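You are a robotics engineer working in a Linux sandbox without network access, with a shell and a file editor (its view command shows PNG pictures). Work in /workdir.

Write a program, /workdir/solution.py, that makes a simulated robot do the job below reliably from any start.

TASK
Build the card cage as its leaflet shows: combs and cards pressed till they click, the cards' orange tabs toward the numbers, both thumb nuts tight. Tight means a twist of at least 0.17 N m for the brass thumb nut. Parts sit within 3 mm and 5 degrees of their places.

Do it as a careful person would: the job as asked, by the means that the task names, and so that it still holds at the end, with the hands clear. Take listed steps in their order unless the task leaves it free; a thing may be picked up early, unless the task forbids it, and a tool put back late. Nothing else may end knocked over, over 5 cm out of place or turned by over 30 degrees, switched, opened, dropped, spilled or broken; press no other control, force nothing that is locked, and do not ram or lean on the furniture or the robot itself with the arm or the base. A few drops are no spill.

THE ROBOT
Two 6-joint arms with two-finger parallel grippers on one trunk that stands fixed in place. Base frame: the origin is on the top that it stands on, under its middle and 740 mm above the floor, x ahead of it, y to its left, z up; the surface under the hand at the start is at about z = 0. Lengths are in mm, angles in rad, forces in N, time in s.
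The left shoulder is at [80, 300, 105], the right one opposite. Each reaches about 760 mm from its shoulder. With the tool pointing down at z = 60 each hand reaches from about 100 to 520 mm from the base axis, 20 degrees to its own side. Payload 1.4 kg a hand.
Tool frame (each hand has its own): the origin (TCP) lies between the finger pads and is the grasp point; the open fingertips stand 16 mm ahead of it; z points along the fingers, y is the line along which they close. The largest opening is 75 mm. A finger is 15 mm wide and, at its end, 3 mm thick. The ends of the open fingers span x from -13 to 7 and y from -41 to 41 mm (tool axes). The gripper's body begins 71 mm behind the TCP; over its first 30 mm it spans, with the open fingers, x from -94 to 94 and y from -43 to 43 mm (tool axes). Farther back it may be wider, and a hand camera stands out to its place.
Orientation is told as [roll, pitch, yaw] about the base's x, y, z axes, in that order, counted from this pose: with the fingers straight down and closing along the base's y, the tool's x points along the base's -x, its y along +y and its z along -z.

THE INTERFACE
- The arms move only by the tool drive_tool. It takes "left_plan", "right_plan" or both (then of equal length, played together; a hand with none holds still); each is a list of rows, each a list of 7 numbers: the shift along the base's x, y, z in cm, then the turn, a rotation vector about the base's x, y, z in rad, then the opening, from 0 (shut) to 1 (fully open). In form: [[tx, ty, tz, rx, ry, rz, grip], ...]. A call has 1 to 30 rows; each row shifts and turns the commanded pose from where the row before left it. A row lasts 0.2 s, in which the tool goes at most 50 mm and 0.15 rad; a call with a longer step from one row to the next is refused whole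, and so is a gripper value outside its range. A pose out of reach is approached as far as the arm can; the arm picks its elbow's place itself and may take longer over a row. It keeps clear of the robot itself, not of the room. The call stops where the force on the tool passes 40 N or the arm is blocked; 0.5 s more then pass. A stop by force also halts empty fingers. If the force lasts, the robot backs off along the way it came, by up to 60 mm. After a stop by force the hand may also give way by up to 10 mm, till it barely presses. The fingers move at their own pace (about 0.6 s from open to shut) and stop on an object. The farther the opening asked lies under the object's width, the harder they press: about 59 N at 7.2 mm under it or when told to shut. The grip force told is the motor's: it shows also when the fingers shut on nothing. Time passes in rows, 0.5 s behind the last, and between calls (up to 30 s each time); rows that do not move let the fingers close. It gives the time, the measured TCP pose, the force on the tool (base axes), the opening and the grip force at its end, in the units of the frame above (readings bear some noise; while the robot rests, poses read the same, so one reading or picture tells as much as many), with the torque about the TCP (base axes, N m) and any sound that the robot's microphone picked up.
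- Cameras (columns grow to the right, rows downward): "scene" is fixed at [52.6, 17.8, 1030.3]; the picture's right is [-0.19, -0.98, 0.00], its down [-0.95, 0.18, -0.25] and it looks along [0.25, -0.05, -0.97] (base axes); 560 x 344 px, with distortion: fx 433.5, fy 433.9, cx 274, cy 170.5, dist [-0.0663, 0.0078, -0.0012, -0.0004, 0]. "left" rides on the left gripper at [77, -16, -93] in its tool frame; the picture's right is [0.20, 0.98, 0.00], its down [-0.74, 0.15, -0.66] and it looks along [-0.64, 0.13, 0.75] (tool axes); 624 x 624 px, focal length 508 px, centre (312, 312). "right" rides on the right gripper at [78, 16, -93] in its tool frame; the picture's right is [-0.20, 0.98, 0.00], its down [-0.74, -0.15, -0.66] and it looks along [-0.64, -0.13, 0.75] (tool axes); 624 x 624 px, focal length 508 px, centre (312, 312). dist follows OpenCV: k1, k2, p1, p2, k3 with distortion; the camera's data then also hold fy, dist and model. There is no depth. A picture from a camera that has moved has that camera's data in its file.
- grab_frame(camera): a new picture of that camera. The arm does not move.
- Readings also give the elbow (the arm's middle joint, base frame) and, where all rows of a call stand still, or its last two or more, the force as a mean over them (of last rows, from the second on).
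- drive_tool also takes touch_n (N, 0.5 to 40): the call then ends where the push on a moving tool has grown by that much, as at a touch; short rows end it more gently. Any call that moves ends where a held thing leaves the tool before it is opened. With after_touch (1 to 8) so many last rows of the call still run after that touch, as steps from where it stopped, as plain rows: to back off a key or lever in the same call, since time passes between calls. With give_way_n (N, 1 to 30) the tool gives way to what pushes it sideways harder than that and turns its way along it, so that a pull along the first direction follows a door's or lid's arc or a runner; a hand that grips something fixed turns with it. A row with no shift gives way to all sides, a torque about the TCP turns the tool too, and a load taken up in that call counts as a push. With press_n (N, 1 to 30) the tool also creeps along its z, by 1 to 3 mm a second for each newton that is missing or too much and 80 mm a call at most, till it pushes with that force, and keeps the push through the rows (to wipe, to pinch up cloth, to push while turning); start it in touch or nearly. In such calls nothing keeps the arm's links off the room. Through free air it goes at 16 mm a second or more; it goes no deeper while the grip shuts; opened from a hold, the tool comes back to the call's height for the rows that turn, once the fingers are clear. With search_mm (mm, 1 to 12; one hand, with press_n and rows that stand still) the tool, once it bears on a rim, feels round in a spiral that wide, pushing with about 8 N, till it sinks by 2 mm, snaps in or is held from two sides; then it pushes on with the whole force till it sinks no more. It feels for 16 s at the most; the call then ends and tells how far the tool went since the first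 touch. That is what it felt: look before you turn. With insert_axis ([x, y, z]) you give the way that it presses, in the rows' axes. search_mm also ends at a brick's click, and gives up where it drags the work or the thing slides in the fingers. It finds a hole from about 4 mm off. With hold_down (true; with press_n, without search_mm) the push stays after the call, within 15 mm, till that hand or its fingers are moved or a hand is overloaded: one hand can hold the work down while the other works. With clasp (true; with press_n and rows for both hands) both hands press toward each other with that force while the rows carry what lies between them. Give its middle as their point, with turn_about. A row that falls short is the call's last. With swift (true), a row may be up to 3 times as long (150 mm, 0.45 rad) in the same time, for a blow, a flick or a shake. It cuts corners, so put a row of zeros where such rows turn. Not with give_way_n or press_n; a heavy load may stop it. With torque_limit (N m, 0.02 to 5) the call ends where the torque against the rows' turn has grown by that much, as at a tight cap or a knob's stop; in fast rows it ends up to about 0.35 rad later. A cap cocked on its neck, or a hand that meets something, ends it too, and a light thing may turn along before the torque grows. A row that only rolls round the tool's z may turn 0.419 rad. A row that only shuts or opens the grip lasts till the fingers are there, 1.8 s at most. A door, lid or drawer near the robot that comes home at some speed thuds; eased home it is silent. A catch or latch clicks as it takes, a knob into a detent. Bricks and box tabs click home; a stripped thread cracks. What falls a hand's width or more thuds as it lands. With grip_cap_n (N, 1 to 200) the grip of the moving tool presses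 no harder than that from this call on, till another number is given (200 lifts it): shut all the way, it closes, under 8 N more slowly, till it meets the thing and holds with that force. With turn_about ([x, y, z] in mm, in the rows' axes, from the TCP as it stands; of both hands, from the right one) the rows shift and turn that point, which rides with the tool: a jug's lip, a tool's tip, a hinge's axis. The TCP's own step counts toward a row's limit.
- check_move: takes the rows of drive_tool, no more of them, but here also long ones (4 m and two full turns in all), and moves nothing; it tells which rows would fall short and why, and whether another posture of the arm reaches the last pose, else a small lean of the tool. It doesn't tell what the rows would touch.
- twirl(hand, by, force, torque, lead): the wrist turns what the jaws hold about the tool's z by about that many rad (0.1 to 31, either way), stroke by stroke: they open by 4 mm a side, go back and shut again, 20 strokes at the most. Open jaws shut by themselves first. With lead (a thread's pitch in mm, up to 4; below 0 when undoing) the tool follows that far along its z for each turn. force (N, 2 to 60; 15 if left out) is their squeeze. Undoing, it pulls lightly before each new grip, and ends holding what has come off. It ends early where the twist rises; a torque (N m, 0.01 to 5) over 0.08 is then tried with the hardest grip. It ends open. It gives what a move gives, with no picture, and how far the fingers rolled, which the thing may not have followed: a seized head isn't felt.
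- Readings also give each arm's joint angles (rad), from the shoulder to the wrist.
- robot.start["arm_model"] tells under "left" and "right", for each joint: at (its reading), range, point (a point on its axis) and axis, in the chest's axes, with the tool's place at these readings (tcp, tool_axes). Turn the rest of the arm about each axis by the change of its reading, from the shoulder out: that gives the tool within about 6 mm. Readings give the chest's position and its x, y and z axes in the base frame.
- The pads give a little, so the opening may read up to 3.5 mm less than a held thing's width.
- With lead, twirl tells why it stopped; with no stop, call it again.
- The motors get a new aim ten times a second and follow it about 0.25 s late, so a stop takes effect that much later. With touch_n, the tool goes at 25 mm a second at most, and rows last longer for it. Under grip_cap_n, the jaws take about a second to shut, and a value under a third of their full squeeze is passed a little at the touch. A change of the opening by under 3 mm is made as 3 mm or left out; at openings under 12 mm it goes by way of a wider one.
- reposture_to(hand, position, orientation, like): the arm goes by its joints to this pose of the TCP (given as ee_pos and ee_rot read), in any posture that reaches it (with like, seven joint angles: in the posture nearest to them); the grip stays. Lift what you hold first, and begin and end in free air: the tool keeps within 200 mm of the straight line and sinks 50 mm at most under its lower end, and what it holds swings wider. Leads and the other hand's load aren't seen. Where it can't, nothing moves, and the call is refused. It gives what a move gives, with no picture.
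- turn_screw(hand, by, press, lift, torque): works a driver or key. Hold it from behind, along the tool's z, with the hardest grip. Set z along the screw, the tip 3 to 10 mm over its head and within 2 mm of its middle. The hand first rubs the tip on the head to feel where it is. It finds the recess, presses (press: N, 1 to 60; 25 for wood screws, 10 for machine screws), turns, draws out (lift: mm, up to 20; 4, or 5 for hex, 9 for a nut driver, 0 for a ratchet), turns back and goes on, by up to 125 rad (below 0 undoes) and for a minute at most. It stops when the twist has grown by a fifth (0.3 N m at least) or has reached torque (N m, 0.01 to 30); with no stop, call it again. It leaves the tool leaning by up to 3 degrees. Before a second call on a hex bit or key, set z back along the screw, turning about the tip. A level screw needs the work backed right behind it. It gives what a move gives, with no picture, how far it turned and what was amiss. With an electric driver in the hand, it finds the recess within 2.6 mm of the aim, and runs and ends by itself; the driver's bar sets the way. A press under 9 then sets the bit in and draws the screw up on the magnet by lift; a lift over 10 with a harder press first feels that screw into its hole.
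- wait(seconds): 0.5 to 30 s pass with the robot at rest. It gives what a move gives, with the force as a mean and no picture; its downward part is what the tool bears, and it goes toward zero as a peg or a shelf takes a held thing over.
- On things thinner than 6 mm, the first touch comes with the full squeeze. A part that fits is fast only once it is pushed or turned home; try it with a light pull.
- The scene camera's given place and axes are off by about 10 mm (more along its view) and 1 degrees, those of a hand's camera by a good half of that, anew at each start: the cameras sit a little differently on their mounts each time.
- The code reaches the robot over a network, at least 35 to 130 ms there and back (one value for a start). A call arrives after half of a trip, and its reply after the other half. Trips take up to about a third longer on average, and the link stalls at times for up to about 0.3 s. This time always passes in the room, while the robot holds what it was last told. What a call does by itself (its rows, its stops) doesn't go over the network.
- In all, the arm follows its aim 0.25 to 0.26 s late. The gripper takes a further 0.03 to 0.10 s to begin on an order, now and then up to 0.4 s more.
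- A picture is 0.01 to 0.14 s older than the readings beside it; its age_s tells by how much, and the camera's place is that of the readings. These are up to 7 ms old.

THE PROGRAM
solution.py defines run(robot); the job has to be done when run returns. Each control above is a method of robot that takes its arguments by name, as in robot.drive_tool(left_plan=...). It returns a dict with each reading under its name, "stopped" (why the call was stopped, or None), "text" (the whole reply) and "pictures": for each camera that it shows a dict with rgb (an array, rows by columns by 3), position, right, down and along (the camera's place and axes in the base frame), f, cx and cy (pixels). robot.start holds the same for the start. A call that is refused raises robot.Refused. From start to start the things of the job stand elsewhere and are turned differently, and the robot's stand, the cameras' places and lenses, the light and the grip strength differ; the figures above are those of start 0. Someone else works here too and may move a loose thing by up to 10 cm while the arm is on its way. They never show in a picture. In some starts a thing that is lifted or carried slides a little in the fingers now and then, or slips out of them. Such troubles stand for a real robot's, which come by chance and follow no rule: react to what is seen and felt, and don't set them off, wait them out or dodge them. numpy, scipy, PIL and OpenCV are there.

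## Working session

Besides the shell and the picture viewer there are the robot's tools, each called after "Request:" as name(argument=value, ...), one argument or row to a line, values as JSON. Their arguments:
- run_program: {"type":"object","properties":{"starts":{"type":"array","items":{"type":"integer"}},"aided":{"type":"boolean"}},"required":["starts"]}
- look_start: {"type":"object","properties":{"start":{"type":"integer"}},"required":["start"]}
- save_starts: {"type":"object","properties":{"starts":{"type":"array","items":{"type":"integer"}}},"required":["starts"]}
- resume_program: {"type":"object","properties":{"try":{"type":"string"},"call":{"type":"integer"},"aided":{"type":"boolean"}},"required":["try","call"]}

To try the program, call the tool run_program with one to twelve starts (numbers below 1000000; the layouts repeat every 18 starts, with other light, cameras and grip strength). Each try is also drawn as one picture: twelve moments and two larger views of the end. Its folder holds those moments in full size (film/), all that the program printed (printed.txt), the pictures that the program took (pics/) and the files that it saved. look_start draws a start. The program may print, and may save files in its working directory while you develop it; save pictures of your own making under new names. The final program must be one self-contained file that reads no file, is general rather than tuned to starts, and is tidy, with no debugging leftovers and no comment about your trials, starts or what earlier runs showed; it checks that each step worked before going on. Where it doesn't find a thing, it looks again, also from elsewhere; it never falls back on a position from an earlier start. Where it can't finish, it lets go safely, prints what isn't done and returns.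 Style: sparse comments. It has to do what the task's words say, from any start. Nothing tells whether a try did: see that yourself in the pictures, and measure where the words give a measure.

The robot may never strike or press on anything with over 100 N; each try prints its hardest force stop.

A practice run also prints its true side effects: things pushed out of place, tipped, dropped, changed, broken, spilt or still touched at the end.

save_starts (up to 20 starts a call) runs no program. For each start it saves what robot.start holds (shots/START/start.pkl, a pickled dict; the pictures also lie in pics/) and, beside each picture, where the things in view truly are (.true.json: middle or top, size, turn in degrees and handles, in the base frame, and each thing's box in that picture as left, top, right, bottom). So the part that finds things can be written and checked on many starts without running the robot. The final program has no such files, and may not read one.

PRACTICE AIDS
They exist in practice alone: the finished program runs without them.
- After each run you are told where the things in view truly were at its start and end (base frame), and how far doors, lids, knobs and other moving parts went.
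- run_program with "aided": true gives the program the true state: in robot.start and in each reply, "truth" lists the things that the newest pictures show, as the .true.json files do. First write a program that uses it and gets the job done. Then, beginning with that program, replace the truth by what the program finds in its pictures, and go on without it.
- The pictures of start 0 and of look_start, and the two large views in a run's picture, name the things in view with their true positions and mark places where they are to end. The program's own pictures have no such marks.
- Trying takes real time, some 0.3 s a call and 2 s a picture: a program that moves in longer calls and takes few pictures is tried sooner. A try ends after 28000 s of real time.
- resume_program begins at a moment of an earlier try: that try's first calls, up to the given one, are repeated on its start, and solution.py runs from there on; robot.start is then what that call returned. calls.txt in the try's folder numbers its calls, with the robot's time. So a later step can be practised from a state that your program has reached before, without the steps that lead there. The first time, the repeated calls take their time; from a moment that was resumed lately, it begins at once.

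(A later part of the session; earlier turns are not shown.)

```bash
cd /workdir && cat lib/a_base.py lib/b_colours.py lib/c_shape.py lib/d_parts.py
```

```text
"""Builds the card cage: two combs, seven cards, two pillars, the bar and two thumb nuts."""
import collections
import contextlib
import dataclasses
import functools
import itertools
import operator

import cv2
import numpy as np
from scipy.spatial import ConvexHull
from scipy.spatial.transform import Rotation

PI = np.pi
UP = np.array([0., 0., 1.])
RNG = np.random.default_rng(1)
first = operator.itemgetter(0)


class Trouble(Exception):
    """A step did not work out."""


class NoWay(Trouble):
    """No free way leads to a posture."""


# ---------------------------------------------------------------- geometry

def Rx(a):
    c, s = np.cos(a), np.sin(a)
    return np.array([[1, 0, 0], [0, c, -s], [0, s, c]])


def Ry(a):
    c, s = np.cos(a), np.sin(a)
    return np.array([[c, 0, s], [0, 1, 0], [-s, 0, c]])


def Rz(a):
    c, s = np.cos(a), np.sin(a)
    return np.array([[c, -s, 0], [s, c, 0], [0, 0, 1]])


def T(R=np.eye(3), p=(0, 0, 0)):
    M = np.eye(4)
    M[:3, :3], M[:3, 3] = R, p
    return M


def inv(M):
    return T(M[:3, :3].T, -M[:3, :3].T @ M[:3, 3])


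def at(M, X):
    return np.asarray(X, float) @ M[:3, :3].T + M[:3, 3]


def moved(M, d):
    return T(M[:3, :3], M[:3, 3] + d)


def rotv(w):
    return Rotation.from_rotvec(w).as_matrix()


def nudge(M, d):
    """M shifted by d[:3] and turned about its own origin by d[3:]."""
    return T(rotv(d[3:]) @ M[:3, :3], M[:3, 3] + d[:3])


def gap(A, B):
    """The nudge that takes B to A."""
    return np.r_[A[:3, 3] - B[:3, 3], Rotation.from_matrix(A[:3, :3] @ B[:3, :3].T).as_rotvec()]


def norm(v):
    return np.linalg.norm(v, axis=-1)


def unit(v):
    return v / (norm(v)[..., None] + 1e-12)


def ramp(x, a, b):
    return np.clip((x - a) / (b - a), 0, 1)


def spread(mm, rad):
    return np.diag(np.r_[np.ones(3) * mm, np.ones(3) * rad] ** 2)


# ---------------------------------------------------------------- kinematics

SIGN = {'left': 1, 'right': -1}
DOWN = np.diag([-1., 1, -1])
FLANGE, TCP = Ry(PI / 2), np.array([166.3, 0, -44])
LOW = np.array([-2.5, -1.535, -1.1, -1.535, -1.42, -2.059])
HIGH = np.array([2.5, 2.059, 1.483, 1.535, 1.42, 2.059])


def chain(side, q):
    """The places of shoulder, elbow, forearm root and both wrist joints, and the tool's pose."""
    R = Rz(q[0])
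    shoulder = np.array([60, 300 * SIGN[side], 105.]) + 20 * R[:, 0]
    R = R @ Ry(q[1])
    elbow = shoulder + 264 * R[:, 2]
    R = R @ Ry(q[2])
    root = elbow + R @ [40, 0, 60]
    wrist = root + 205 * R[:, 0]
    R = R @ Ry(q[3])
    swivel = wrist + 74 * R[:, 0]
    R = R @ Rz(q[4]) @ Rx(q[5])
    return np.array([shoulder, elbow, root, wrist, swivel]), T(R @ FLANGE, swivel + R @ TCP)


def fk(side, q):
    return chain(side, q)[1]


def ik(side, M):
    """Joint angles for a tool pose; beyond their limits where it is out of reach."""
    R = M[:3, :3] @ FLANGE.T
    w = M[:3, 3] - R @ TCP - [60, 300 * SIGN[side], 105.]
    q1 = np.arctan2(w[1], w[0])
    Q = Rz(-q1) @ R
    pitch = np.arctan2(-Q[2, 0], Q[0, 0])
    r, z = np.hypot(w[0], w[1]) - 20 - 74 * np.cos(pitch), w[2] + 74 * np.sin(pitch)
    upper, fore, d = 264., np.hypot(245, 60), np.clip(np.hypot(r, z), 20, 516)
    q2 = np.arctan2(r, z) - np.arccos((upper ** 2 + d ** 2 - fore ** 2) / (2 * upper * d))
    q3 = PI / 2 + np.arctan2(60, 245) - np.arccos((upper ** 2 + fore ** 2 - d ** 2) / (2 * upper * fore))
    return np.array([q1, q2, q3, pitch - q2 - q3, np.arcsin(np.clip(Q[1, 0], -1, 1)), np.arctan2(-Q[1, 2], Q[1, 1])])


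def leeway(q):
    """How far joint angles stay from their limits, and the wrist from the shoulder's axis."""
    out = 20 + 264 * np.sin(q[1]) + 245 * np.cos(q[1] + q[2]) + 60 * np.sin(q[1] + q[2]) + 74 * np.cos(q[1:4].sum())
    return min(np.min(q - LOW), np.min(HIGH - q), (out - 70) / 300)


# ---------------------------------------------------------------- colours

# Per colour, with the table top as grey of brightness 1: hue and its tolerance in degrees,
# then the ramps (from, to) of saturation and of brightness that rise into it and fall out of it.
PALETTE = {
    'other': (0, 999, (-2, -1, 8, 9), (-2, -1, 8, 9)),
    'green': (143, 28, (.07, .18, 8, 9), (.03, .08, 8, 9)),
    'black': (0, 999, (-2, -1, .2, .35), (-2, -1, .45, .65)),
    'grey': (0, 999, (-2, -1, .1, .18), (.25, .42, 8, 9)),
    'cream': (45, 32, (.025, .05, .18, .28), (.2, .35, 8, 9)),
    'paper': (40, 35, (.025, .045, .16, .26), (.5, .8, 8, 9)),
    'white': (50, 45, (.012, .03, .12, .2), (.25, .42, 8, 9)),
    'brass': (44, 16, (.13, .28, 8, 9), (.08, .16, 8, 9)),
    'orange': (23, 13, (.3, .5, 8, 9), (.15, .3, 8, 9)),
    'red': (3, 14, (.25, .45, 8, 9), (.05, .12, 8, 9)),
    'yellow': (46, 13, (.2, .38, 8, 9), (.1, .2, 8, 9)),
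    'blue': (225, 22, (.1, .25, 8, 9), (.06, .14, 8, 9)),
}
CODE = {name: k for k, name in enumerate(PALETTE)}
HIDDEN, NOTHING = -2, -1


def tone(rgb):
    """Hue, saturation and brightness."""
    r, g, b = rgb[..., 0], rgb[..., 1], rgb[..., 2]
    value = (r + g + b) / 3
    x, y = r - (g + b) / 2, (g - b) * .866
    return np.degrees(np.arctan2(y, x)), np.hypot(x, y) / (value + .05) * 2 / 3, value


def likeness(code, tones):
    hue, tolerance, *ramps = list(PALETTE.values())[code]
    like = ramp(np.abs((tones[0] - hue + 180) % 360 - 180), tolerance * 1.2, tolerance * .7)
    for x, (a, b, c, d) in zip(tones[1:], ramps):
        like = like * ramp(x, a, b) * ramp(x, d, c)
    return like


# ---------------------------------------------------------------- shapes

def box(x, y, z):
    return np.array(list(itertools.product(x, y, z)), float)


def rod(x, y, r, z, n=24):
    turns = (np.arange(n) + .5) * 2 * PI / n
    return np.array([[x + r * np.cos(a), y + r * np.sin(a), h] for a in turns for h in z])


def hole(x, y, z, r, colour, n=10):
    """Outline points of a dark hole in a face that looks up (z above 0) or down."""
    turns = np.arange(n) * 2 * PI / n
    return [[x + r * c, y + r * s, z, -s, c, 0, 0, 0, 1 if z > 0 else -1, -c, -s, 0, CODE[colour], CODE['other']]
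            for c, s in zip(np.cos(turns), np.sin(turns))]


class Shape:
    """Convex solids (corners, colour), points along their edges, and boxes that enclose them."""

    def __init__(self, solids, marks=(), step=3., bulk=None):
        self.solids = solids
        self.corners = np.vstack([V for V, _ in solids])
        self.low, self.high = self.corners.min(0), self.corners.max(0)
        self.middle = (self.low + self.high) / 2
        self.bulk = [(T(p=(V.min(0) + V.max(0)) / 2), np.ptp(V, axis=0) / 2) for V in bulk or [self.corners]]
        self.parts, rows = [], list(marks)
        for V, colour in solids:
            hull, code = ConvexHull(V), CODE.get(colour, HIDDEN)
            self.parts.append((np.unique(hull.equations.round(5), axis=0), code, V.mean(0), norm(V - V.mean(0)).max()))
            for i, k in np.ndindex(hull.neighbors.shape if colour not in (None, 'grey') else (0, 0)):
                n1, n2 = hull.equations[[i, hull.neighbors[i, k]], :3]
                if hull.neighbors[i, k] > i and n1 @ n2 < .9995:
                    a, b = V[np.delete(hull.simplices[i], k)]
                    n = max(1, int(norm(b - a) / step))
                    rows += [[*(a + (b - a) * (m + .5) / n), *unit(b - a), *n1, *n2, code, NOTHING] for m in range(n)]
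        rows = np.array(rows).reshape(-1, 14)
        self.P, self.tangent, self.n1, self.n2 = (rows[:, k:k + 3] for k in (0, 3, 6, 9))
        self.inside, self.outside = rows[:, 12].astype(int), rows[:, 13].astype(int)

    def joined(self, other, M):
        """This shape with another one fixed to it at M."""
        shape = Shape(self.solids + [(at(M, V), colour) for V, colour in other.solids], step=4)
        shape.bulk = self.bulk + [(M @ N, half) for N, half in other.bulk]
        return shape

    def balls(self):
        """Points along the edges of the enclosing box, as balls of no radius."""
        rim = box(*[np.linspace(a, b, int((b - a) / 7) + 2) for a, b in zip(self.low, self.high)])
        rim = rim[((rim == self.low) | (rim == self.high)).sum(1) >= 2]
        return np.c_[rim, np.zeros(len(rim))]

    def cast(self, eye, D):
        """Distance along each ray to the first solid, and that solid's colour."""
        far, colour = np.full(len(D), np.inf), np.full(len(D), NOTHING)
        for E, code, centre, radius in self.parts:
            near = np.nonzero((centre - eye) @ (centre - eye) - (D @ (centre - eye)) ** 2 < radius ** 2)[0]
            if len(near):
                rate = D[near] @ E[:, :3].T
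                t = -(E[:, :3] @ eye + E[:, 3]) / np.where(np.abs(rate) < 1e-9, 1e-9, rate)
                enter, leave = np.where(rate < 0, t, 0).max(1), np.where(rate >= 0, t, np.inf).min(1)
                hit = (enter < leave) & (enter < far[near])
                far[near[hit]], colour[near[hit]] = enter[hit], code
        return far, colour


# The cage's frame lies on its board, with slot 1 toward +y and the numbers toward -x.
# A part's frame lies at the middle of its underside and is turned as in the finished cage.
BOARD, PITCH, PIN_X, PIN_Y, STUD_Y, STUD_TOP = 11.6, 28., 41., 101., 124., 86.
CARDS = ['red', 'black', 'green', 'green', 'blue', 'yellow', 'white']


def cage_shape():
    sockets = [box((-33.2, 25.3), (k * PITCH - 4.4, k * PITCH + 4.4), (0, 12)) for k in range(-3, 4)]
    pins = [rod(x, y, 1.6, (0, 11), 4) for x in (PIN_X, -PIN_X) for y in (PIN_Y, -PIN_Y)]
    studs = [rod(0, y, r, z, 8) for y in (STUD_Y, -STUD_Y) for r, z in ((2.2, (0, STUD_TOP)), (6, (-6, 0)))]
    board, spacer = (box((-51.8, 51.8), (-111.9, 111.9), z) for z in ((-1.06, 0), (-6, -1.06)))
    plate = box((-62, 62), (-138, 138), (-BOARD, -6))
    solids = [(board, 'green'), (plate, 'grey')] + [(V, 'black') for V in [spacer] + sockets]
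    return Shape(solids + [(V, None) for V in pins + studs], step=4,
                 bulk=[plate, np.vstack([board, spacer]), np.vstack(sockets)] + pins + studs)


def comb_shape():
    solids = [box((-6, 6), (-106.1, 106.1), (0, 8.1))]
    slits = [-97.3] + [k * PITCH for k in range(-3, 4)] + [97.3]
    for a, b in zip(slits, slits[1:]):
        solids.append(np.vstack([box((-6, 6), (a + 1.2, b - 1.2), (8, 31.1)), box((-6, 6), (a + 3.8, b - 3.8), [35.2])]))
    holes = [mark for y in (PIN_Y, -PIN_Y) for z in (0, 8.1) for mark in hole(0, y, z, 1.9, 'cream')]
    return Shape([(V, 'cream') for V in solids], holes, 2.5)


def card_solids(colour):
    return [(box((-43.7, 43.7), (-.8, .8), (7.3, 63)), colour), (box((-30, 22), (-.8, .8), (0, 7.3)), 'other'),
            (box((-43.8, -34.2), (-2, 2), (55, 63.1)), 'orange'), (box((-30, 30), (-3.5, -.8), (14, 44)), None)]


def holder_solids():
    return [(box((-37.7, 37.7), (-8.7, 8.7), (-5, 7)), 'black'), (box((-37.7, -28), (-8.7, 8.7), (7, 20)), 'black'),
            (box((28, 37.7), (-8.7, 8.7), (7, 20)), 'black')]


def bar_shape():
    V = np.vstack([box((-10, 10), (-132, 132), (0, 8.2)), box((-8, 8), (-134.1, 134.1), (0, 8.2))])
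    return Shape([(V, 'red')], hole(0, STUD_Y, 8.2, 2.7, 'red') + hole(0, -STUD_Y, 8.2, 2.7, 'red'))


def finger_solids():
    """The finger on the tool's +y side, its pad at y = 0."""
    levels = [box(x, y, [z]) for x, y, z in (((-6, 7.1), (-.3, 2.7), 16), ((-28.9, 7.1), (0, 7.5), -10.5),
                                             ((-51, 7.1), (2.3, 17.7), -35), ((-82, 7.1), (3, 30), -60))]
    return [(np.vstack(pair), None) for pair in zip(levels, levels[1:])]


def finger_outline(width):
    """The edges of both fingers that the hand's camera sees against the background."""
    corners = np.array([[-50.95, 2.31, -35], [-6.05, -.29, 14.98], [7.11, -.29, 16], [7.11, 2.74, 16],
                        [7.05, 7.5, -10.54], [7.1, 17.66, -35]]) + [0, width / 2, 0]
    outward = np.array([[0, -1, 0], [0, -1, 0], [0, 0, 1], [0, 1, 0], [0, 1, 0]])
    marks = [[*(a + (b - a) * (k + 1) / (n + 1)) * flip, *unit(b - a) * flip, .64, 0, -.75, *out * flip, CODE['black'], 0]
             for flip in ([1, 1, 1], [1, -1, 1])
             for a, b, out, n in zip(corners, corners[1:], outward, (40, 5, 2, 12, 24)) for k in range(n)]
    return Shape([(box((-1, 1), (-1, 1), (-1, 1)), None)], marks)


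CAGE, COMB, BAR = cage_shape(), comb_shape(), bar_shape()
CARD = {colour: Shape(card_solids(colour), step=2) for colour in CARDS}
HOLDER = Shape(holder_solids())
PILLAR = Shape([(rod(0, 0, 7.45, (0, 68.3)), 'brass')], hole(0, 0, 68.3, 2.5, 'brass'), 2)
PEG = Shape([(rod(0, 0, 12.9, (-4, 0)), 'black'), (rod(0, 0, 2, (0, 13), 4), None)],
            bulk=[box((-12, 12), (-12, 12), (-4, 0)), box((-2, 2), (-2, 2), (0, 13))])
NUT = Shape([(rod(0, 0, 12.55, (3.9, 13), 36), 'brass'), (rod(0, 0, 7.05, (0, 3.9), 18), 'brass')],
            hole(0, 0, 13, 2.6, 'brass') + hole(0, 0, 0, 2.6, 'brass'), 2)
LEAFLET = Shape([(np.array([[x, y, z] for y in (-210, 210) for x, z in ((-96, 0), (96, 0), (0, 265))]), 'paper')], step=8)
LEAFLET.bulk = [(T(Ry(s * .348), [-s * 29, 0, 126]), np.array([20, 210, 141.])) for s in (1, -1)]
LEAFLET_FOOT = Shape([(box((-6, 6), (-210, 210), (0, 1)), 'paper')])
BOARD_TOP = Shape([(box((-52, 52), (-112, 112), (-1, 0)), 'green')])
BOUNDS = [box((-900, 600), (-900, -367), (-20, 1500)), box((320, 600), (-900, 1200), (-20, 1500)),
          box((-160, 600), (485, 1200), (-20, 275))]
BENCH = Shape([(V, None) for V in BOUNDS], bulk=BOUNDS)
TRAY = Shape([(box((-45, 45), (-45, 45), (0, 22)), 'red')], step=4)
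REST = Shape([(box((-16, 16), (-5, 5), (0, 9)), 'black')], step=2)
FINGER = Shape(finger_solids())
PALM = Shape([(box((-100, 8), (-50, 50), (-100, -60)), None), (box((-84, -4), (-40, 40), (-200, -100)), None)])
CAMERA = Shape([(box((50, 115), (-40, 40), (-135, -70)), None), (box((-4, 60), (-14, 14), (-135, -100)), None)])
LINK = Shape([(box((-45, 45), (-45, 45), (-45, 305)), None)])
STANDS = [box((15, 105), (y - 45, y + 45), (0, 70)) for y in (300, -300)]
STANDS += [box((20, 100), (y - 102, y + 102), (0, 4)) for y in (300, -300)]
STANDS += [box((-90, 42), (-48, 48), (0, 40)), box((-70, 15), (-28, 28), (0, 900))]
TRUNK = Shape([(V, None) for V in STANDS], bulk=STANDS)
MIRROR = np.diag([1., -1, 1, 1])


def hand_covers(tool, width):
    apart = T(p=[0, width / 2, 0])
    return [(FINGER, tool @ apart), (FINGER, tool @ MIRROR @ apart), (PALM, tool)]


def link_cover(a, b):
    along = unit(b - a)
    across = unit(np.cross(along, UP + [1e-6, 0, 0]))
    return LINK, T(np.array([across, np.cross(along, across), along]).T, a)


def finger_balls():
    balls = []
    for z in (14.5, 11, 7, 3, -2, -8, -15, -23, -33, -45, -59):
        r = np.interp(-z, (-16, 10.5, 35, 60), (1.5, 3.8, 8.9, 15))
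        back = np.interp(-z, (-16, 35, 71), (-6, -51, -94))
        balls += [[x, r, z, r] for x in np.linspace(7.1 - r, back + r, int((7 - back) / (1.6 * r + 1.5)) + 1)]
    return np.array(balls)


FINGER_BALLS = finger_balls()
HAND_BALLS = np.array([[x, y, -82, 15] for x in (-80, -56, -32, -8) for y in (-32, -11, 11, 32)]
                      + [[-44, 0, z, 34] for z in (-110, -135, -160)] + [[-78, 0, -108, 20]]
                      + [[x, 0, -122 + x / 4, 13] for x in (-5, 15, 35, 55)]
                      + [[84, y, -101, 29] for y in (14, -14)], float)


def hand_balls(width):
    finger = FINGER_BALLS + [0, width / 2, 0, 0]
    return np.vstack([finger, finger * [1, -1, 1, 1], HAND_BALLS])


class Thing:
    """Something in the room. What has to be looked for has a kind."""

    def __init__(self, name, shape, M=None, kind=None):
        self.name, self.shape, self.M, self.kind = name, shape, M, kind
        self.home, self.fresh, self.hemmed, self.clicked, self.done = None, False, None, False, False

    @property
    def centre(self):
        return at(self.M, self.shape.middle)
```

```bash
cd /workdir && cat lib/e_vision.py lib/f_find.py
```

```text
# ---------------------------------------------------------------- pictures

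def camera_pose(picture):
    axes = np.array([picture['right'], picture['down'], picture['along']]).T
    return T(Rotation.from_matrix(axes).as_matrix(), picture['position'])


class View:
    """A picture with its camera's pose; `covers` are the (shape, pose) pairs of the robot that hide part of it."""

    def __init__(self, picture, C, white, covers=()):
        self.picture, self.C, self.white, self.covers = picture, C, white, list(covers)
        self.f, self.c = picture['f'], np.array([picture['cx'], picture['cy']]) - .5
        self.rgb = cv2.GaussianBlur(picture['rgb'].astype(np.float32), (0, 0), .7) / np.float32(white)
        self.size = np.array(self.rgb.shape[1::-1])

    @property
    def eye(self):
        return self.C[:3, 3]

    def project(self, X):
        local = (X - self.eye) @ self.C[:3, :3]
        return local[..., :2] / np.maximum(local[..., 2:], 1) * self.f + self.c

    def rays(self, U):
        flat = (np.asarray(U, float) - self.c) / self.f
        return unit(np.concatenate([flat, np.ones_like(flat[..., :1])], -1)) @ self.C[:3, :3].T

    def sample(self, U):
        U = U.astype(np.float32)
        return cv2.remap(self.rgb, U[..., 0], U[..., 1], cv2.INTER_LINEAR, borderMode=cv2.BORDER_REPLICATE)

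    def tones(self):
        return tone(cv2.resize(self.rgb, None, fx=.5, fy=.5, interpolation=cv2.INTER_AREA))

    def within(self, U, rim=3):
        return ((U > rim) & (U < self.size - 1 - rim)).all(-1)


def cast(things, eye, D):
    far, colour = np.full(len(D), np.inf), np.full(len(D), NOTHING)
    for shape, M in things:
        t, code = shape.cast(at(inv(M), eye), D @ M[:3, :3])
        hit = t < far
        far[hit], colour[hit] = t[hit], code[hit]
    return far, colour


def outline(view, shape, M, others):
    """The points of a shape's outline that a view should show, their normals, and the colours on both sides."""
    eye = at(inv(M), view.eye) - shape.P
    d1, d2, mark = (eye * shape.n1).sum(1), (eye * shape.n2).sum(1), shape.outside >= 0
    X = at(M, shape.P)
    U = view.project(X)
    i = np.nonzero(np.where(mark, d1 > .3 * norm(eye), d1 * d2 < 0) & view.within(U, 4))[0]
    X, U, mark = X[i], U[i], mark[i]
    if not len(i):
        return i, U, i, i
    N = unit(view.project(X + .3 * shape.tangent[i] @ M[:3, :3].T) - U)[:, ::-1] * [-1, 1]
    out = np.where(mark[:, None], shape.n2[i], shape.n1[i] + shape.n2[i]) @ M[:3, :3].T
    N *= np.where(((view.project(X + .1 * out) - U) * N).sum(1) < 0, -1, 1)[:, None]
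    rays = view.rays(np.vstack([U + k * N for k in (0, -1.5, 1.5, 3)]))
    far, colour = (a.reshape(4, -1) for a in cast([(shape, M), *others, *view.covers], view.eye, rays))
    distance = norm(X - view.eye)
    outside = np.where(mark, shape.outside[i], colour[2])
    ok = (far[0] > distance - .7) & (far[2:] > distance - 4).all(0) & (colour[:2] != HIDDEN).all(0)
    ok &= mark | (colour[1] == shape.inside[i]) & (outside != shape.inside[i])
    return i[ok], N[ok], shape.inside[i][ok], np.where(outside == CODE['paper'], 0, np.maximum(outside, 0))[ok]


def edges(view, U, N, inside, outside, reach):
    """For each point, the offsets along its normal and how much each looks like the expected edge."""
    t = np.arange(-reach - 3, reach + 4)
    line = U[:, None] + t[:, None] * N[:, None]
    P = sum(view.sample(line + k * (N[:, ::-1] * [1, -1])[:, None]) for k in (-1.2, 0, 1.2)) / 3
    g = norm(P[:, :-2] - P[:, 2:])
    a, b, c = g[:, 1:-3], g[:, 2:-2], g[:, 3:-1]
    before, after = (P[:, :-6] + P[:, 1:-5]) / 2, (P[:, 6:] + P[:, 5:-1]) / 2
    q = np.zeros_like(b)
    for k, m in set(zip(inside, outside)):
        rows = (inside == k) & (outside == m)
        inner, outer = tone(before[rows]), tone(after[rows])
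        behind = np.maximum(likeness(m, outer), .5 * ramp(outer[2], .35, .2))
        q[rows] = likeness(k, inner) * behind * (1 - .8 * likeness(k, outer) * (k != CODE['other']))
    q *= (b >= a) & (b > c) & view.within(line[:, 3:-3], 2)
    faint = .012 + .03 * P[:, 3:-3].mean(-1)
    return t[3:-3] + np.clip(.5 * (a - c) / np.minimum(a - 2 * b + c, -1e-6), -.5, .5), q * b * b / (b * b + faint ** 2)


class Fit:
    """A shape's pose from its edges in some views, with M0 and cov as what was known before."""

    def __init__(self, shape, M0, cov, views, others=(), reach=(12, 6, 3), start=None):
        M, W0 = M0 if start is None else start, np.linalg.inv(cov)
        H, self.found, self.count, self.trace = W0, 0, 0, {}
        for R in reach:
            data = []
            for view in views:
                i, N, inside, outside = outline(view, shape, M, others)
                if len(i) > 2:
                    U = view.project(at(M, shape.P[i]))
                    data.append((view, shape.P[i], N, U, *edges(view, U, N, inside, outside, R)))
            for sigma in np.maximum(R * np.array([.7, .5, .35, .25, .17]), .7):
                H, g, self.found, self.count = W0.copy(), -W0 @ gap(M, M0), 0, 0
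                for view, P, N, U, t, q in data:
                    X = at(M, P)
                    V = view.project(X)
                    r = t - ((V - U) * N).sum(1)[:, None]
                    w = q * np.exp(-.5 * (r / sigma) ** 2)
                    r, w = (w * r).sum(1) / (w.sum(1) + 1e-9), w.sum(1) / (w.sum(1) + .15)
                    G = np.stack([((view.project(X + .1 * e) - V) * N).sum(1) * 10 for e in np.eye(3)], 1)
                    J = np.hstack([G, np.cross(X - M[:3, 3], G)])
                    weighted = J.T * w / (1.5 ** 2 + (sigma / 2) ** 2)
                    H += weighted @ J
                    g += weighted @ r
                    self.found += (w > .5).sum()
                    self.count += len(w)
                    self.trace[id(view)] = (V, N, r, w, P)  # dev
                M = nudge(M, np.linalg.solve(H, g))
        self.M, self.cov, self.share = M, np.linalg.inv(H), self.found / max(self.count, 1)


def shifts(shape, M, view, others, radius, most=1):
    """The picture shifts, within a radius, that best lay a shape's outline on edges."""
    i, N, inside, outside = outline(view, shape, M, others)
    if len(i) < 6:
        return [np.zeros(2)]
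    q = edges(view, view.project(at(M, shape.P[i])), N, inside, outside, int(radius * 1.42) + 2)[1]
    q = cv2.GaussianBlur(cv2.dilate(q, np.ones((1, 3))), (0, 1), 2)
    S = np.array(list(itertools.product(range(-radius, radius + 1, 2), repeat=2)), float)
    score = q[np.arange(len(i)), np.rint(S @ N.T).astype(int) + q.shape[1] // 2].mean(1)
    best = []
    for _ in range(most):
        best.append(S[score.argmax()])
        score[norm(S - best[-1]) < 12] = 0
    return best


def slid(M, shape, view, pixels):
    """M moved across a view by so many pixels."""
    depth = (at(M, shape.middle) - view.eye) @ view.C[:3, 2]
    return moved(M, view.C[:3, :2] @ (pixels / view.f) * depth)


def search(shape, M, cov, view, others):
    """The best fit in one view, looked for as widely as the doubt about the pose asks."""
    doubt = np.sqrt(cov.diagonal()[:3].sum()) * view.f / norm(at(M, shape.middle) - view.eye)
    if doubt < 7:
        return Fit(shape, M, cov, [view], others, (9, 5, 3))
    starts = [slid(M, shape, view, s) for s in shifts(shape, M, view, others, int(min(80, doubt * 2)), 4)]
    starts += [starts[0] @ T(p=[0, y, 0]) for y in (PITCH, -PITCH) if doubt > 30]
    return max((Fit(shape, M, cov, [view], others, (16, 9, 5, 3), start) for start in starts), key=lambda fit: fit.found)


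def table_white(views):
    """The colour of the lit table top in front of the robot."""
    grid, found = box(np.arange(60, 330, 6), np.arange(-340, 340, 6), [0]), []
    for view in views:
        U = view.project(grid)
        free = view.within(U) & np.isinf(cast(view.covers, view.eye, unit(grid - view.eye))[0])
        found += list(view.picture['rgb'][tuple(np.rint(U[free]).astype(int).T[::-1])] + .1)
    value = np.mean(found, 1)
    hues = np.array(found) / value[:, None]
    return hues[(norm(hues - np.median(hues, 0)) < .05) & (value > 60)].mean(0) * np.percentile(value, 65)


# ---------------------------------------------------------------- finding things

GRID = 2.5
CAMERA_DOUBT = spread(2.2, .008)


def refine(shape, M, cov, views, others):
    """Fits a shape in the views that show it best, each with its own camera error; gives share found and pose."""
    def worth(view):
        U = view.project(at(M, shape.P[outline(view, shape, M, others)[0]]))
        return len(U) * np.linalg.det(np.cov(U.T) + np.eye(2)) ** .3 if len(U) > 8 else 0

    near = [view for view in views if view.within(view.project(at(M, shape.corners[::3]))).any()]
    fits = []
    for view in sorted(near, key=worth, reverse=True)[:6]:
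        if fits and worth(view) == 0:
            break
        S = cov + CAMERA_DOUBT
        fits.append(fit := search(shape, M, S, view, others))
        if fit.share > .5:
            gain = cov @ np.linalg.inv(S)
            M, cov = nudge(M, gain @ gap(fit.M, M)), cov - gain @ (S - fit.cov) @ gain.T
    shares = sorted(fit.found / (fit.count + 3) for fit in fits) or [0]
    return np.average(shares, weights=np.linspace(1, 2, len(shares))), M


class Plan:
    """A patch of the table seen from above: maps of how well some views agree on a colour at a height."""

    def __init__(self, views, low, high, scenery):
        self.views, self.low, self.known = views, np.array(low, float), {}
        self.size = tuple(((np.array(high) - low) / GRID).astype(int)[::-1])
        self.ground = np.stack(np.meshgrid(*map(np.arange, self.size))[::-1], -1) * GRID + self.low
        for view in views:
            self.known[view] = (np.full(156 * 156, np.inf), np.full(156 * 156, NOTHING))
            self.cover(view.covers, [view])
        self.cover(scenery)

    def cover(self, things, views=None):
        """Notes known things, which hide what lies behind them and explain their own colour."""
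        self.layers = {}
        for view in views or self.views:
            pixels = (np.stack(np.meshgrid(np.arange(156), np.arange(156)), -1).reshape(-1, 2) + .5) * view.size / 156 - .5
            (far, colour), (nearest, colours) = cast(things, view.eye, view.rays(pixels)), self.known[view]
            colours[far < nearest] = colour[far < nearest]
            np.minimum(nearest, far, out=nearest)

    def layer(self, code, z):
        if (code, z) not in self.layers:
            X, total, weight = np.dstack([self.ground, np.full(self.size[::-1], z)]).astype(np.float32), 0, .5
            for view in self.views:
                far, colour = (a.reshape(156, 156) for a in self.known[view])
                explained = np.isin(colour, (code, HIDDEN, CODE['paper']))
                far = cv2.erode(np.where(explained, 0, np.minimum(far, 900)).astype(np.float32), np.ones((3, 3)))
                U = ((view.project(X) + .5) / view.size).astype(np.float32)
                like, far = (cv2.remap(a, U * len(a) - .5, None, cv2.INTER_LINEAR)
                             for a in (likeness(code, view.tones).astype(np.float32), far))
                distance = norm(X - view.eye)
                trust = (distance < far + 9) * ramp(distance, 750, 250)
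                total, weight = total + trust * like, weight + trust
            self.layers[code, z] = (total / weight).astype(np.float32)
        return self.layers[code, z]

    def candidates(self, shape, rest, turns, most, taken=()):
        """The best poses, with their scores, for a shape that rests in a given way and is turned by one of `turns`."""
        corners = at(rest, shape.corners)
        low, high = corners.min(0), corners.max(0)
        reach = np.arange(-(n := int(norm(corners[:, :2]).max() / GRID) + 5), n + 1) * GRID
        slices = []
        for share in (.6,) if high[2] - low[2] < 25 else (.3, .6, .93):
            z = round(low[2] + share * (high[2] - low[2]))
            X = at(inv(rest), box(reach, reach, [z]))
            masks = {}
            for E, code, _, _ in shape.parts:
                masks[code] = masks.get(code, False) | ((X @ E[:, :3].T + E[:, 3]).max(1) < 1.4).reshape(len(reach), -1)
            for code, mask in masks.items():
                if code > 0 and code != CODE['grey'] and mask.any():
                    inner, outer = (cv2.dilate(np.float32(mask), np.ones((k, k))) for k in (3, 9))
                    slices.append((self.layer(code, z), np.float32(mask / mask.sum() - .6 * (outer - inner) / (outer - inner).sum())))
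        scores = []
        for turn in turns:
            A = cv2.getRotationMatrix2D((n, n), np.degrees(turn), 1)
            scores.append(sum(cv2.filter2D(layer, -1, cv2.warpAffine(kernel, A, kernel.shape), borderType=cv2.BORDER_CONSTANT)
                              for layer, kernel in slices) / len(slices))
        best, turn, found = np.max(scores, 0), np.argmax(scores, 0), []
        for point in taken:
            best[norm((self.ground - point[:2]) / (55, 26)) < 1] = 0
        for _ in range(most):
            spot = np.unravel_index(best.argmax(), best.shape)
            found.append((best[spot], T(Rz(turns[turn[spot]]), [*self.ground[spot], 0]) @ rest))
            best[norm(self.ground - self.ground[spot]) < 10 + n * GRID * .4] = 0
        return found
```

```bash
cd /workdir && cat lib/g_arm.py lib/h_cell.py
```

```text
# ---------------------------------------------------------------- arms

def box_distances(balls, boxes):
    """For each ball (x, y, z, radius), how far it stays from the nearest of some boxes (pose, half sizes)."""
    axes = np.stack([inv(M)[:3] for M, _ in boxes], 1).reshape(-1, 4).astype(np.float32)
    half = np.array([h for _, h in boxes], np.float32).T[..., None]
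    points = np.c_[balls[:, :3], np.ones(len(balls))].astype(np.float32)
    out = np.abs(axes @ points.T).reshape(3, len(boxes), -1) - half
    return (np.sqrt((np.maximum(out, 0) ** 2).sum(0)) + np.minimum(out.max(0), 0)).min(0) - balls[:, 3]


def ball_distance(A, B):
    return (norm(A[:, None, :3] - B[:, :3]) - A[:, None, 3] - B[:, 3]).min()


def carried(M, balls):
    return np.c_[at(M, balls[:, :3]), balls[:, 3]]


def between(A, B, n):
    """n poses along the straight way from A to B, ending with B."""
    return [nudge(A, gap(B, A) * (k + 1) / n) for k in range(n)]


PLAY = np.r_[np.full(3, 1.), np.full(3, .003)]
STIFFNESS = np.array([110., 150, 110, 13, 9, 9])


class Arm:
    """One arm. Its true pose is its read pose, corrected by what the cameras have shown.

    Its share of the cell's state holds the offsets of its joints, its base and its camera, and its passing play.
    """

    def __init__(self, cell, side, index):
        self.cell, self.side = cell, side
        self.errors, self.slack = slice(index, index + 21), slice(index + 15, index + 21)
        self.held, self.G, self.hold, self.grip, self.q = None, None, None, 1., None
        self.read(cell.robot.start)
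        self.told_mount = inv(self.reading) @ camera_pose(cell.robot.start['pictures'][side])
        self.mount = self.told_mount
        self.white = np.full(3, 120.)

    def read(self, reply):
        roll, pitch, yaw = reply[self.side + '_ee_rot']
        self.width = reply[self.side + '_grip_width']
        self.force, self.torque = (np.array(reply[self.side + key]) for key in ('_contact_force', '_wrist_torque'))
        reading = T(Rz(yaw) @ Ry(pitch) @ Rx(roll) @ DOWN, reply[self.side + '_ee_pos'])
        q = ik(self.side, reading)
        way = 0 if self.q is None else norm(q - self.q)
        if way > .004:
            self.cell.forget(self.slack, np.diag(PLAY ** 2), .85 * np.exp(-way / .5))
        self.reading, self.q = reading, q
        if self.held:
            self.held.M = self.tool @ inv(self.G)

    def pose(self, q, state=None):
        x = (self.cell.state if state is None else state)[self.errors]
        return nudge(moved(fk(self.side, q + x[:6]), x[6:9]), x[15:])

    def camera(self, q, state=None):
        x = (self.cell.state if state is None else state)[self.errors]
        return self.pose(q, state) @ nudge(self.mount, x[9:15])

    def solve(self, M):
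        x = self.cell.state[self.errors]
        return ik(self.side, moved(nudge(M, -x[15:]), -x[6:9])) - x[:6]

    @property
    def tool(self):
        return self.pose(self.q)

    @property
    def other(self):
        return next(arm for arm in self.cell.arms if arm is not self)

    def covers(self):
        """The solids of this arm, as far as they hide things from its own camera."""
        x = self.cell.state[self.errors]
        shoulder, elbow, root, _, swivel = chain(self.side, self.q + x[:6])[0] + x[6:9]
        return hand_covers(self.tool, self.width) + [link_cover(shoulder, elbow), link_cover(root, swivel)]

    def balls(self, q, width):
        """Balls that enclose the upper arm, the rest of the links, and the hand."""
        x = self.cell.state[self.errors]
        (shoulder, elbow, root, wrist, swivel), tool = chain(self.side, q + x[:6])
        motor = swivel + 50 * Rz(q[0]) @ Ry(q[1:4].sum()) @ UP
        upper = np.c_[np.linspace(shoulder, elbow, 6) + x[6:9], np.full(6, 46)]
        fore = np.c_[np.vstack([np.linspace(root, wrist, 5), swivel, motor]) + x[6:9], [58, 52, 50, 50, 54, 46, 46]]
        return upper, fore, carried(moved(tool, x[6:9] + x[15:18]), hand_balls(width))

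    def clearance(self, qs, width=None, load=None, ignore=(), other=None, floor=0):
        """How far each posture stays from all things, and from a floor; `load` is a held shape with its grasp."""
        width = self.width if width is None else width
        boxes = self.cell.boxes([self.held, *ignore])
        theirs = np.vstack(self.other.balls(*(other or (self.other.q, self.other.width))))
        result = []
        for q in qs:
            upper, fore, hand = self.balls(q, width)
            if load:
                hand = np.vstack([hand, carried(self.pose(q) @ inv(load[1]), load[0].balls)])
            mine = np.vstack([upper[2:], fore, hand])
            near = theirs[norm(theirs[:, :3] - hand[0, :3]) < 330]
            room = min(box_distances(mine, boxes).min(), ball_distance(hand, upper), ball_distance(mine[:11], theirs),
                       ball_distance(hand, near) if len(near) else np.inf)
            result.append((room, (mine[:, 2] - mine[:, 3]).min() - floor))
        return np.array(result).reshape(-1, 2)

    @property
    def load(self):
        return self.held and (self.held.shape, self.G)

    # ---- moving

    def call(self, control, **arguments):
        reply = getattr(self.cell.robot, control)(**arguments)
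        for arm in self.cell.arms:
            arm.read(reply)
        self.cell.listen(reply)
        return reply

    def play(self, qs, rest=0, free=False, **options):
        """Goes through postures, one a row, as steps from where the arm is read; `free` if nothing is to stop it."""
        poses = [self.reading] + [fk(self.side, q) for q in qs]
        rows = [[*(d[:3] / 10), *d[3:], self.grip] for d in map(gap, poses[1:], poses)] + [[0] * 6 + [self.grip]] * rest
        for k in range(0, len(rows), 30):
            reply = self.call('drive_tool', **{self.side + '_plan': np.array(rows[k:k + 30], float).tolist()}, **options)
            if 'would meet' in reply['text']:
                raise Trouble('the arm comes too close to the robot')
            if reply['stopped'] and free:
                raise Trouble('stopped on the way: %s' % reply['stopped'])
            if reply['stopped']:
                break
        return reply

    def glide(self, M, step=8., **options):
        """Goes along a straight line."""
        d = gap(M, self.tool)
        qs = [self.solve(N) for N in between(self.tool, M, int(max(norm(d[:3]) / step, norm(d[3:]) / .08)) + 1)]
        if min(map(leeway, qs)) < -.03:
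            raise Trouble('out of reach')
        return self.play([np.clip(q, LOW + .005, HIGH - .005) for q in qs], **options)

    def push(self, force, point):
        """A step toward pressing straight down on a point with a force, free of side loads."""
        J = np.array([gap(fk(self.side, self.q + 1e-5 * e), self.reading) for e in np.eye(6)])
        missing = np.r_[force * UP - self.force, np.cross(point - self.tool[:3, 3], UP) * force / 1000 - self.torque]
        step = -.5 * (J * [100, 100, 100, 1e5, 1e5, 1e5]) @ missing / STIFFNESS
        return self.play([self.q + step * k / 3 for k in (1, 2, 3)], rest=3)

    def settle(self, M, within=.7, points=((0, 0, 0),), tries=4):
        """Corrects the pose till some points that ride with the tool are close enough to their places."""
        for _ in range(tries):
            if norm((at(M, points) - at(self.tool, points)) * [1, 1, .5]).max() < within:
                break
            self.glide(M)

    def open(self, width):
        self.grip = float(np.clip(width / 75, 0, 1))
        self.play([], rest=1)

    def shut(self, force=200):
        self.grip = 0.
        self.play([], rest=1, grip_cap_n=force)

    def sweep(self, a, b, step):
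        """Postures from a to b, about `step` mm apart."""
        n = int(np.abs(b - a) @ [480, 450, 350, 260, 200, 170] * .7 / step) + 1
        return list(np.linspace(a, b, n + 1)[1:])

    def route(self, goal):
        """Corner postures of a way to a goal that keeps well off everything between its ends."""
        ends = np.array([self.q, goal])
        margins = self.clearance(ends, load=self.load, floor=55) - 1.5
        tips = np.array([self.pose(q)[:3, 3] for q in ends])

        def free(a, b, want):
            qs = self.sweep(a, b, 12)
            if min(map(leeway, qs)) < min(0, leeway(ends[0])):
                return False
            for some in (qs[2::5], qs):
                away = norm(np.array([self.pose(q)[:3, 3] for q in some]).reshape(-1, 1, 3) - tips)
                need = np.minimum(want, (margins + want * away[..., None] / (120, 70)).min(1))
                if (self.clearance(some, load=self.load, floor=55) < need).any():
                    return False
            return True

        def raised(q, by):
            return np.clip(q + by * np.array([0, -1, .3, .5, 0, 0]), LOW + .05, HIGH - .05)

        for want in (30, 14):
            for by in (0, .15, .3, .55):
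                way = [ends[0], raised(ends[0], by), raised(goal, by), goal] if by else list(ends)
                if all(free(a, b, want) for a, b in zip(way, way[1:])):
                    return way
            trees = [[[q]] for q in ends]
            for k in range(500):
                tree, rest = trees[k % 2], trees[1 - k % 2]
                aim = ends[RNG.integers(2)] + RNG.normal(0, .55, 6) + [0, -.25, 0, 0, 0, 0]
                aim = np.clip(aim, LOW + .08, HIGH - .08)
                branch = min(tree, key=lambda way: norm(way[-1] - aim))
                aim = branch[-1] + unit(aim - branch[-1]) * min(norm(aim - branch[-1]), RNG.uniform(.1, .9))
                if free(branch[-1], aim, want):
                    tree.append(branch + [aim])
                    nearest = min(rest, key=lambda way: norm(way[-1] - aim))
                    if free(aim, nearest[-1], want):
                        way = (tree[-1] + nearest[::-1])[::1 - k % 2 * 2]
                        for i in range(len(way) - 2, 0, -1):
                            if free(way[i - 1], way[i + 1], want):
                                del way[i]
                        return way
        raise NoWay('no free way')

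    def move(self, goal):
        """Goes to a posture through free air."""
        for _ in range(3):
            way = self.route(goal)
            fine = np.array([way[0]] + [q for a, b in zip(way, way[1:]) for q in self.sweep(a, b, 4)])
            poses = [fk(self.side, q) for q in fine]
            steps = [max(norm(d[:3]) / 38, norm(d[3:]) / .125) for d in map(gap, poses[1:], poses)]
            length = np.r_[0, np.cumsum(steps)]
            rows = np.arange(int(length[-1] + 2.5), 0, -1)
            pace = np.minimum(1, np.minimum(rows - 1, rows[::-1]) / 2.5 + .3)
            marks = np.cumsum(pace) / pace.sum() * length[-1]
            self.play(np.array([np.interp(marks, length, joint) for joint in fine.T]).T, free=True)
            if norm(self.q - goal) < .15:
                return
        raise Trouble('the arm does not get there')

    def park(self):
        if norm(self.q - PARK[self.side]) > .1:
            self.move(PARK[self.side])

    # ---- looking

    def look(self):
        reply = self.cell.robot.grab_frame(camera=self.side)
        picture = reply['pictures'][self.side]
        self.cell.listen(reply)
        view = View(picture, self.camera(self.q), self.white, self.covers() + self.other.covers() + [(CAMERA, self.other.tool)])
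        view.arm, view.q = self, self.q
        return view

    def find_mount(self, pictures):
        """Where the camera sits on the hand, from the outline of the open fingers."""
        shape, views = finger_outline(75), [View(picture, self.told_mount, self.white) for picture in pictures]
        starts = [moved(slid(T(), shape, views[0], s), depth * self.told_mount[:3, 2])
                  for s in shifts(shape, T(), views[0], [], 56, 2) for depth in (0, -8, 8)]
        fits = [Fit(shape, T(), spread(6, .008), views[:1], reach=(20, 14, 9, 5), start=M) for M in starts]
        fit = Fit(shape, T(), spread(6, .008), views, reach=(5, 3), start=max(fits, key=lambda fit: fit.found).M)
        if fit.share > .55:
            self.mount = inv(fit.M) @ self.told_mount
        else:
            self.cell.forget(slice(self.errors.start + 9, self.slack.start), spread(5, .008))


# ---------------------------------------------------------------- the work cell

FRAME, PART = slice(0, 6), slice(6, 12)
PARK = {side: np.array([.1 * sign, -.4, .35, 1.2, 0, 0]) for side, sign in SIGN.items()}


def block(x, y, z):
    V = box(x, y, z)
    return T(p=V.mean(0)), np.ptp(V, axis=0) / 2


class Cell:
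    """The robot and what it knows of the room.

    A Kalman filter joins the errors of the cage's pose, of the pose of the part in work, and of both arms.
    """

    def __init__(self, robot):
        self.robot, self.things, self.cage, self.part = robot, [Thing('trunk', TRUNK, T())], None, None
        arm = np.r_[np.full(6, .03), 8, 8, 3, np.full(3, .6), np.full(3, .003), PLAY]
        self.state, self.cov = np.zeros(54), np.diag(np.r_[np.ones(12), arm, arm] ** 2)
        self.arms = [Arm(self, side, 12 + 21 * k) for k, side in enumerate(SIGN)]
        self.unseen = [block((130, 900), (-900, 900), (0, 85)), block((370, 900), (-900, 900), (0, 275)),
                       block((600, 900), (-900, 900), (0, 1500)), block((-900, 900), (-900, -420), (0, 1500))]

    def boxes(self, ignore=()):
        return self.unseen + [(thing.M @ M, half) for thing in self.things if thing not in ignore
                              for M, half in thing.shape.bulk]

    def scenery(self, *ignore):
        return [(thing.shape, thing.M) for thing in self.things if thing not in ignore]

    def add(self, thing):
        self.things.append(thing)
        return thing

    def forget(self, which, cov, keep=0.):
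        self.state[which] *= keep
        self.cov[which] *= keep
        self.cov[:, which] *= keep
        self.cov[which, which] += (1 - keep ** 2) * cov

    def fix_frame(self):
        """From now on everything is told relative to where the cage is taken to be."""
        self.cov -= self.cov[:, FRAME] @ np.linalg.solve(self.cov[FRAME, FRAME] + spread(.01, 1e-5), self.cov[FRAME])

    def focus(self, part, cov):
        """Makes a part the one in work; its spread is along the tool's axes if it is held."""
        self.part = part
        self.forget(PART, cov)

    def listen(self, reply):
        if self.part and 'snap' in str(reply.get('heard')):
            self.part.clicked = True

    def holder(self, thing):
        return next((arm for arm in self.arms if arm.held is thing), None)

    def where(self, thing, state):
        arm = self.holder(thing)
        if arm:
            return arm.pose(arm.q, state) @ nudge(T(), state[PART]) @ inv(arm.G)
        return nudge(thing.M, state[FRAME if thing is self.cage else PART])

    def sight(self, view, thing, share=.5, least=12):
        """Fits the cage or the part in work in an arm's newest view, and refines the state."""
        def seen(state):
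            return gap(view.C @ inv(view.arm.camera(view.q, state)) @ self.where(thing, state), thing.M)

        view.C = view.arm.camera(view.q)
        H = np.array([seen(self.state + 1e-4 * e) / 1e-4 for e in np.eye(len(self.state))]).T
        S = H @ self.cov @ H.T + spread(.2, .001)
        fit = search(thing.shape, thing.M, S, view, self.scenery(thing))
        d = gap(fit.M, thing.M)
        if fit.share < share or fit.found < least or d @ np.linalg.solve(S, d) > 45:
            return None
        gain = self.cov @ H.T @ np.linalg.inv(S)
        self.state, self.cov = self.state + gain @ d, self.cov - gain @ (S - fit.cov) @ gain.T
        for each in filter(None, (self.cage, self.part)):
            each.M = self.where(each, self.state)
            arm = self.holder(each)
            if arm:
                arm.G = inv(each.M) @ arm.tool
        self.state[:12] = 0
        view.C, view.covers[:5] = view.arm.camera(view.q), view.arm.covers()
        return fit

    def observe(self, arm):
        """A new view, in which the cage corrects the arm."""
        view = arm.look()
        view.anchor = self.cage.M if self.cage and self.sight(view, self.cage, least=30) else None
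        return view

    def shown(self, C, points, scenery):
        """Which points a camera at C would see."""
        local = at(inv(C), points)
        far, _ = cast(scenery, C[:3, 3], unit(points - C[:3, 3]))
        return (np.abs(local[:, :2]).max(1) < .58 * local[:, 2]) & (far > norm(local) - 3)

    def viewpoints(self, arm, points, distance, prefer, ignore=(), passing=()):
        """The best free postures from which an arm's camera sees some points, clear of postures of the other arm."""
        target, options, best = points.mean(0), [], []
        others = [(q, arm.other.width) for q in (arm.other.q, *passing)]
        for turn, steep, roll, far in itertools.product(
                np.arange(16) * PI / 8, (.55, .8, 1.05, 1.3), np.arange(-3, 4) * .45, (1, 1.3, 1.7, 2.2)):
            R = Rz(turn) @ Ry(steep) @ [[0, 0, 1], [1, 0, 0], [0, 1, 0]] @ Rz(roll)
            C = T(R @ Rx(-.26), target - R[:, 2] * distance * far)
            q = ik(arm.side, C @ inv(arm.mount))
            if leeway(q) > .03:
                options.append((prefer(C, q) + far - 1 + .5 * abs(steep - 1) + .12 * norm(q - arm.q), C))
        scenery = self.scenery(arm.held, *ignore) + arm.other.covers() + [(CAMERA, arm.other.tool)]
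        for cost, C in sorted(options, key=first):
            if len(best) == 3 and cost > best[-1][0]:
                break
            q = arm.solve(C @ inv(arm.mount))
            if leeway(q) > .05 and all(arm.clearance([q], load=arm.load, other=other).min() > 28 for other in others):
                shown = self.shown(C, points, scenery + hand_covers(arm.pose(q), arm.width))
                best = sorted(best + [(cost + 4 * (1 - shown.mean()), q)] * int(shown.any()), key=first)[:3]
        return [q for _, q in best]

    def aim(self, arm, points, distance, prefer, **options):
        """Moves an arm's camera to where it sees some points; tells whether it could."""
        for q in self.viewpoints(arm, points, distance, prefer, **options):
            with contextlib.suppress(NoWay):
                arm.move(q)
                return True
        return False

    def glance(self, arm, points, distance, earlier=(), **options):
        """A view of some points, from another side than the earlier views if that can be had; or None."""
        middle = points.mean(0)

        def alike(C, q):
            return sum(max(0, 1 - norm(unit(middle - view.eye) - unit(middle - C[:3, 3])) / .5)
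                       * (1 + max(0, 1 - norm(view.q - q))) for view in earlier)

        arm.other.park()
        return self.observe(arm) if self.aim(arm, points, distance, alike, **options) else None

    def scan(self, low, high, times, views):
        """Adds views till each free spot of a patch of the table has been seen so many times."""
        points = box(*(np.arange(a + 20, b, 40) for a, b in zip(low, high)), [5])
        solid = [(thing.M @ M, half) for thing in self.things for M, half in thing.shape.bulk]
        points = points[box_distances(np.c_[points, np.zeros(len(points))], solid) > 5]
        points = points[np.isinf([cast(self.scenery(), p, UP[None])[0][0] for p in points])]
        near = norm(points[:, None] - points) < 150

        def covered(view):
            return self.shown(view.C, points, self.scenery() + view.covers) & (norm(points - view.eye) < 480)

        need = times - sum(map(covered, views), np.zeros(len(points)))
        for arm in sorted(self.arms, key=lambda arm: -norm(arm.q - PARK[arm.side])):
            while (wanted := (need > 0) & (points[:, 1] * SIGN[arm.side] > -20)).any():
                group = near[np.argmax((near @ (need * wanted)) * wanted)] & wanted
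                earlier = [view for view in views if self.shown(view.C, points[group], []).mean() > .5]
                need[group] -= .5
                if view := self.glance(arm, points[group], 280, earlier):
                    views.append(view)
                    need -= covered(view) * np.where(group, .5, 1)
        return views
```

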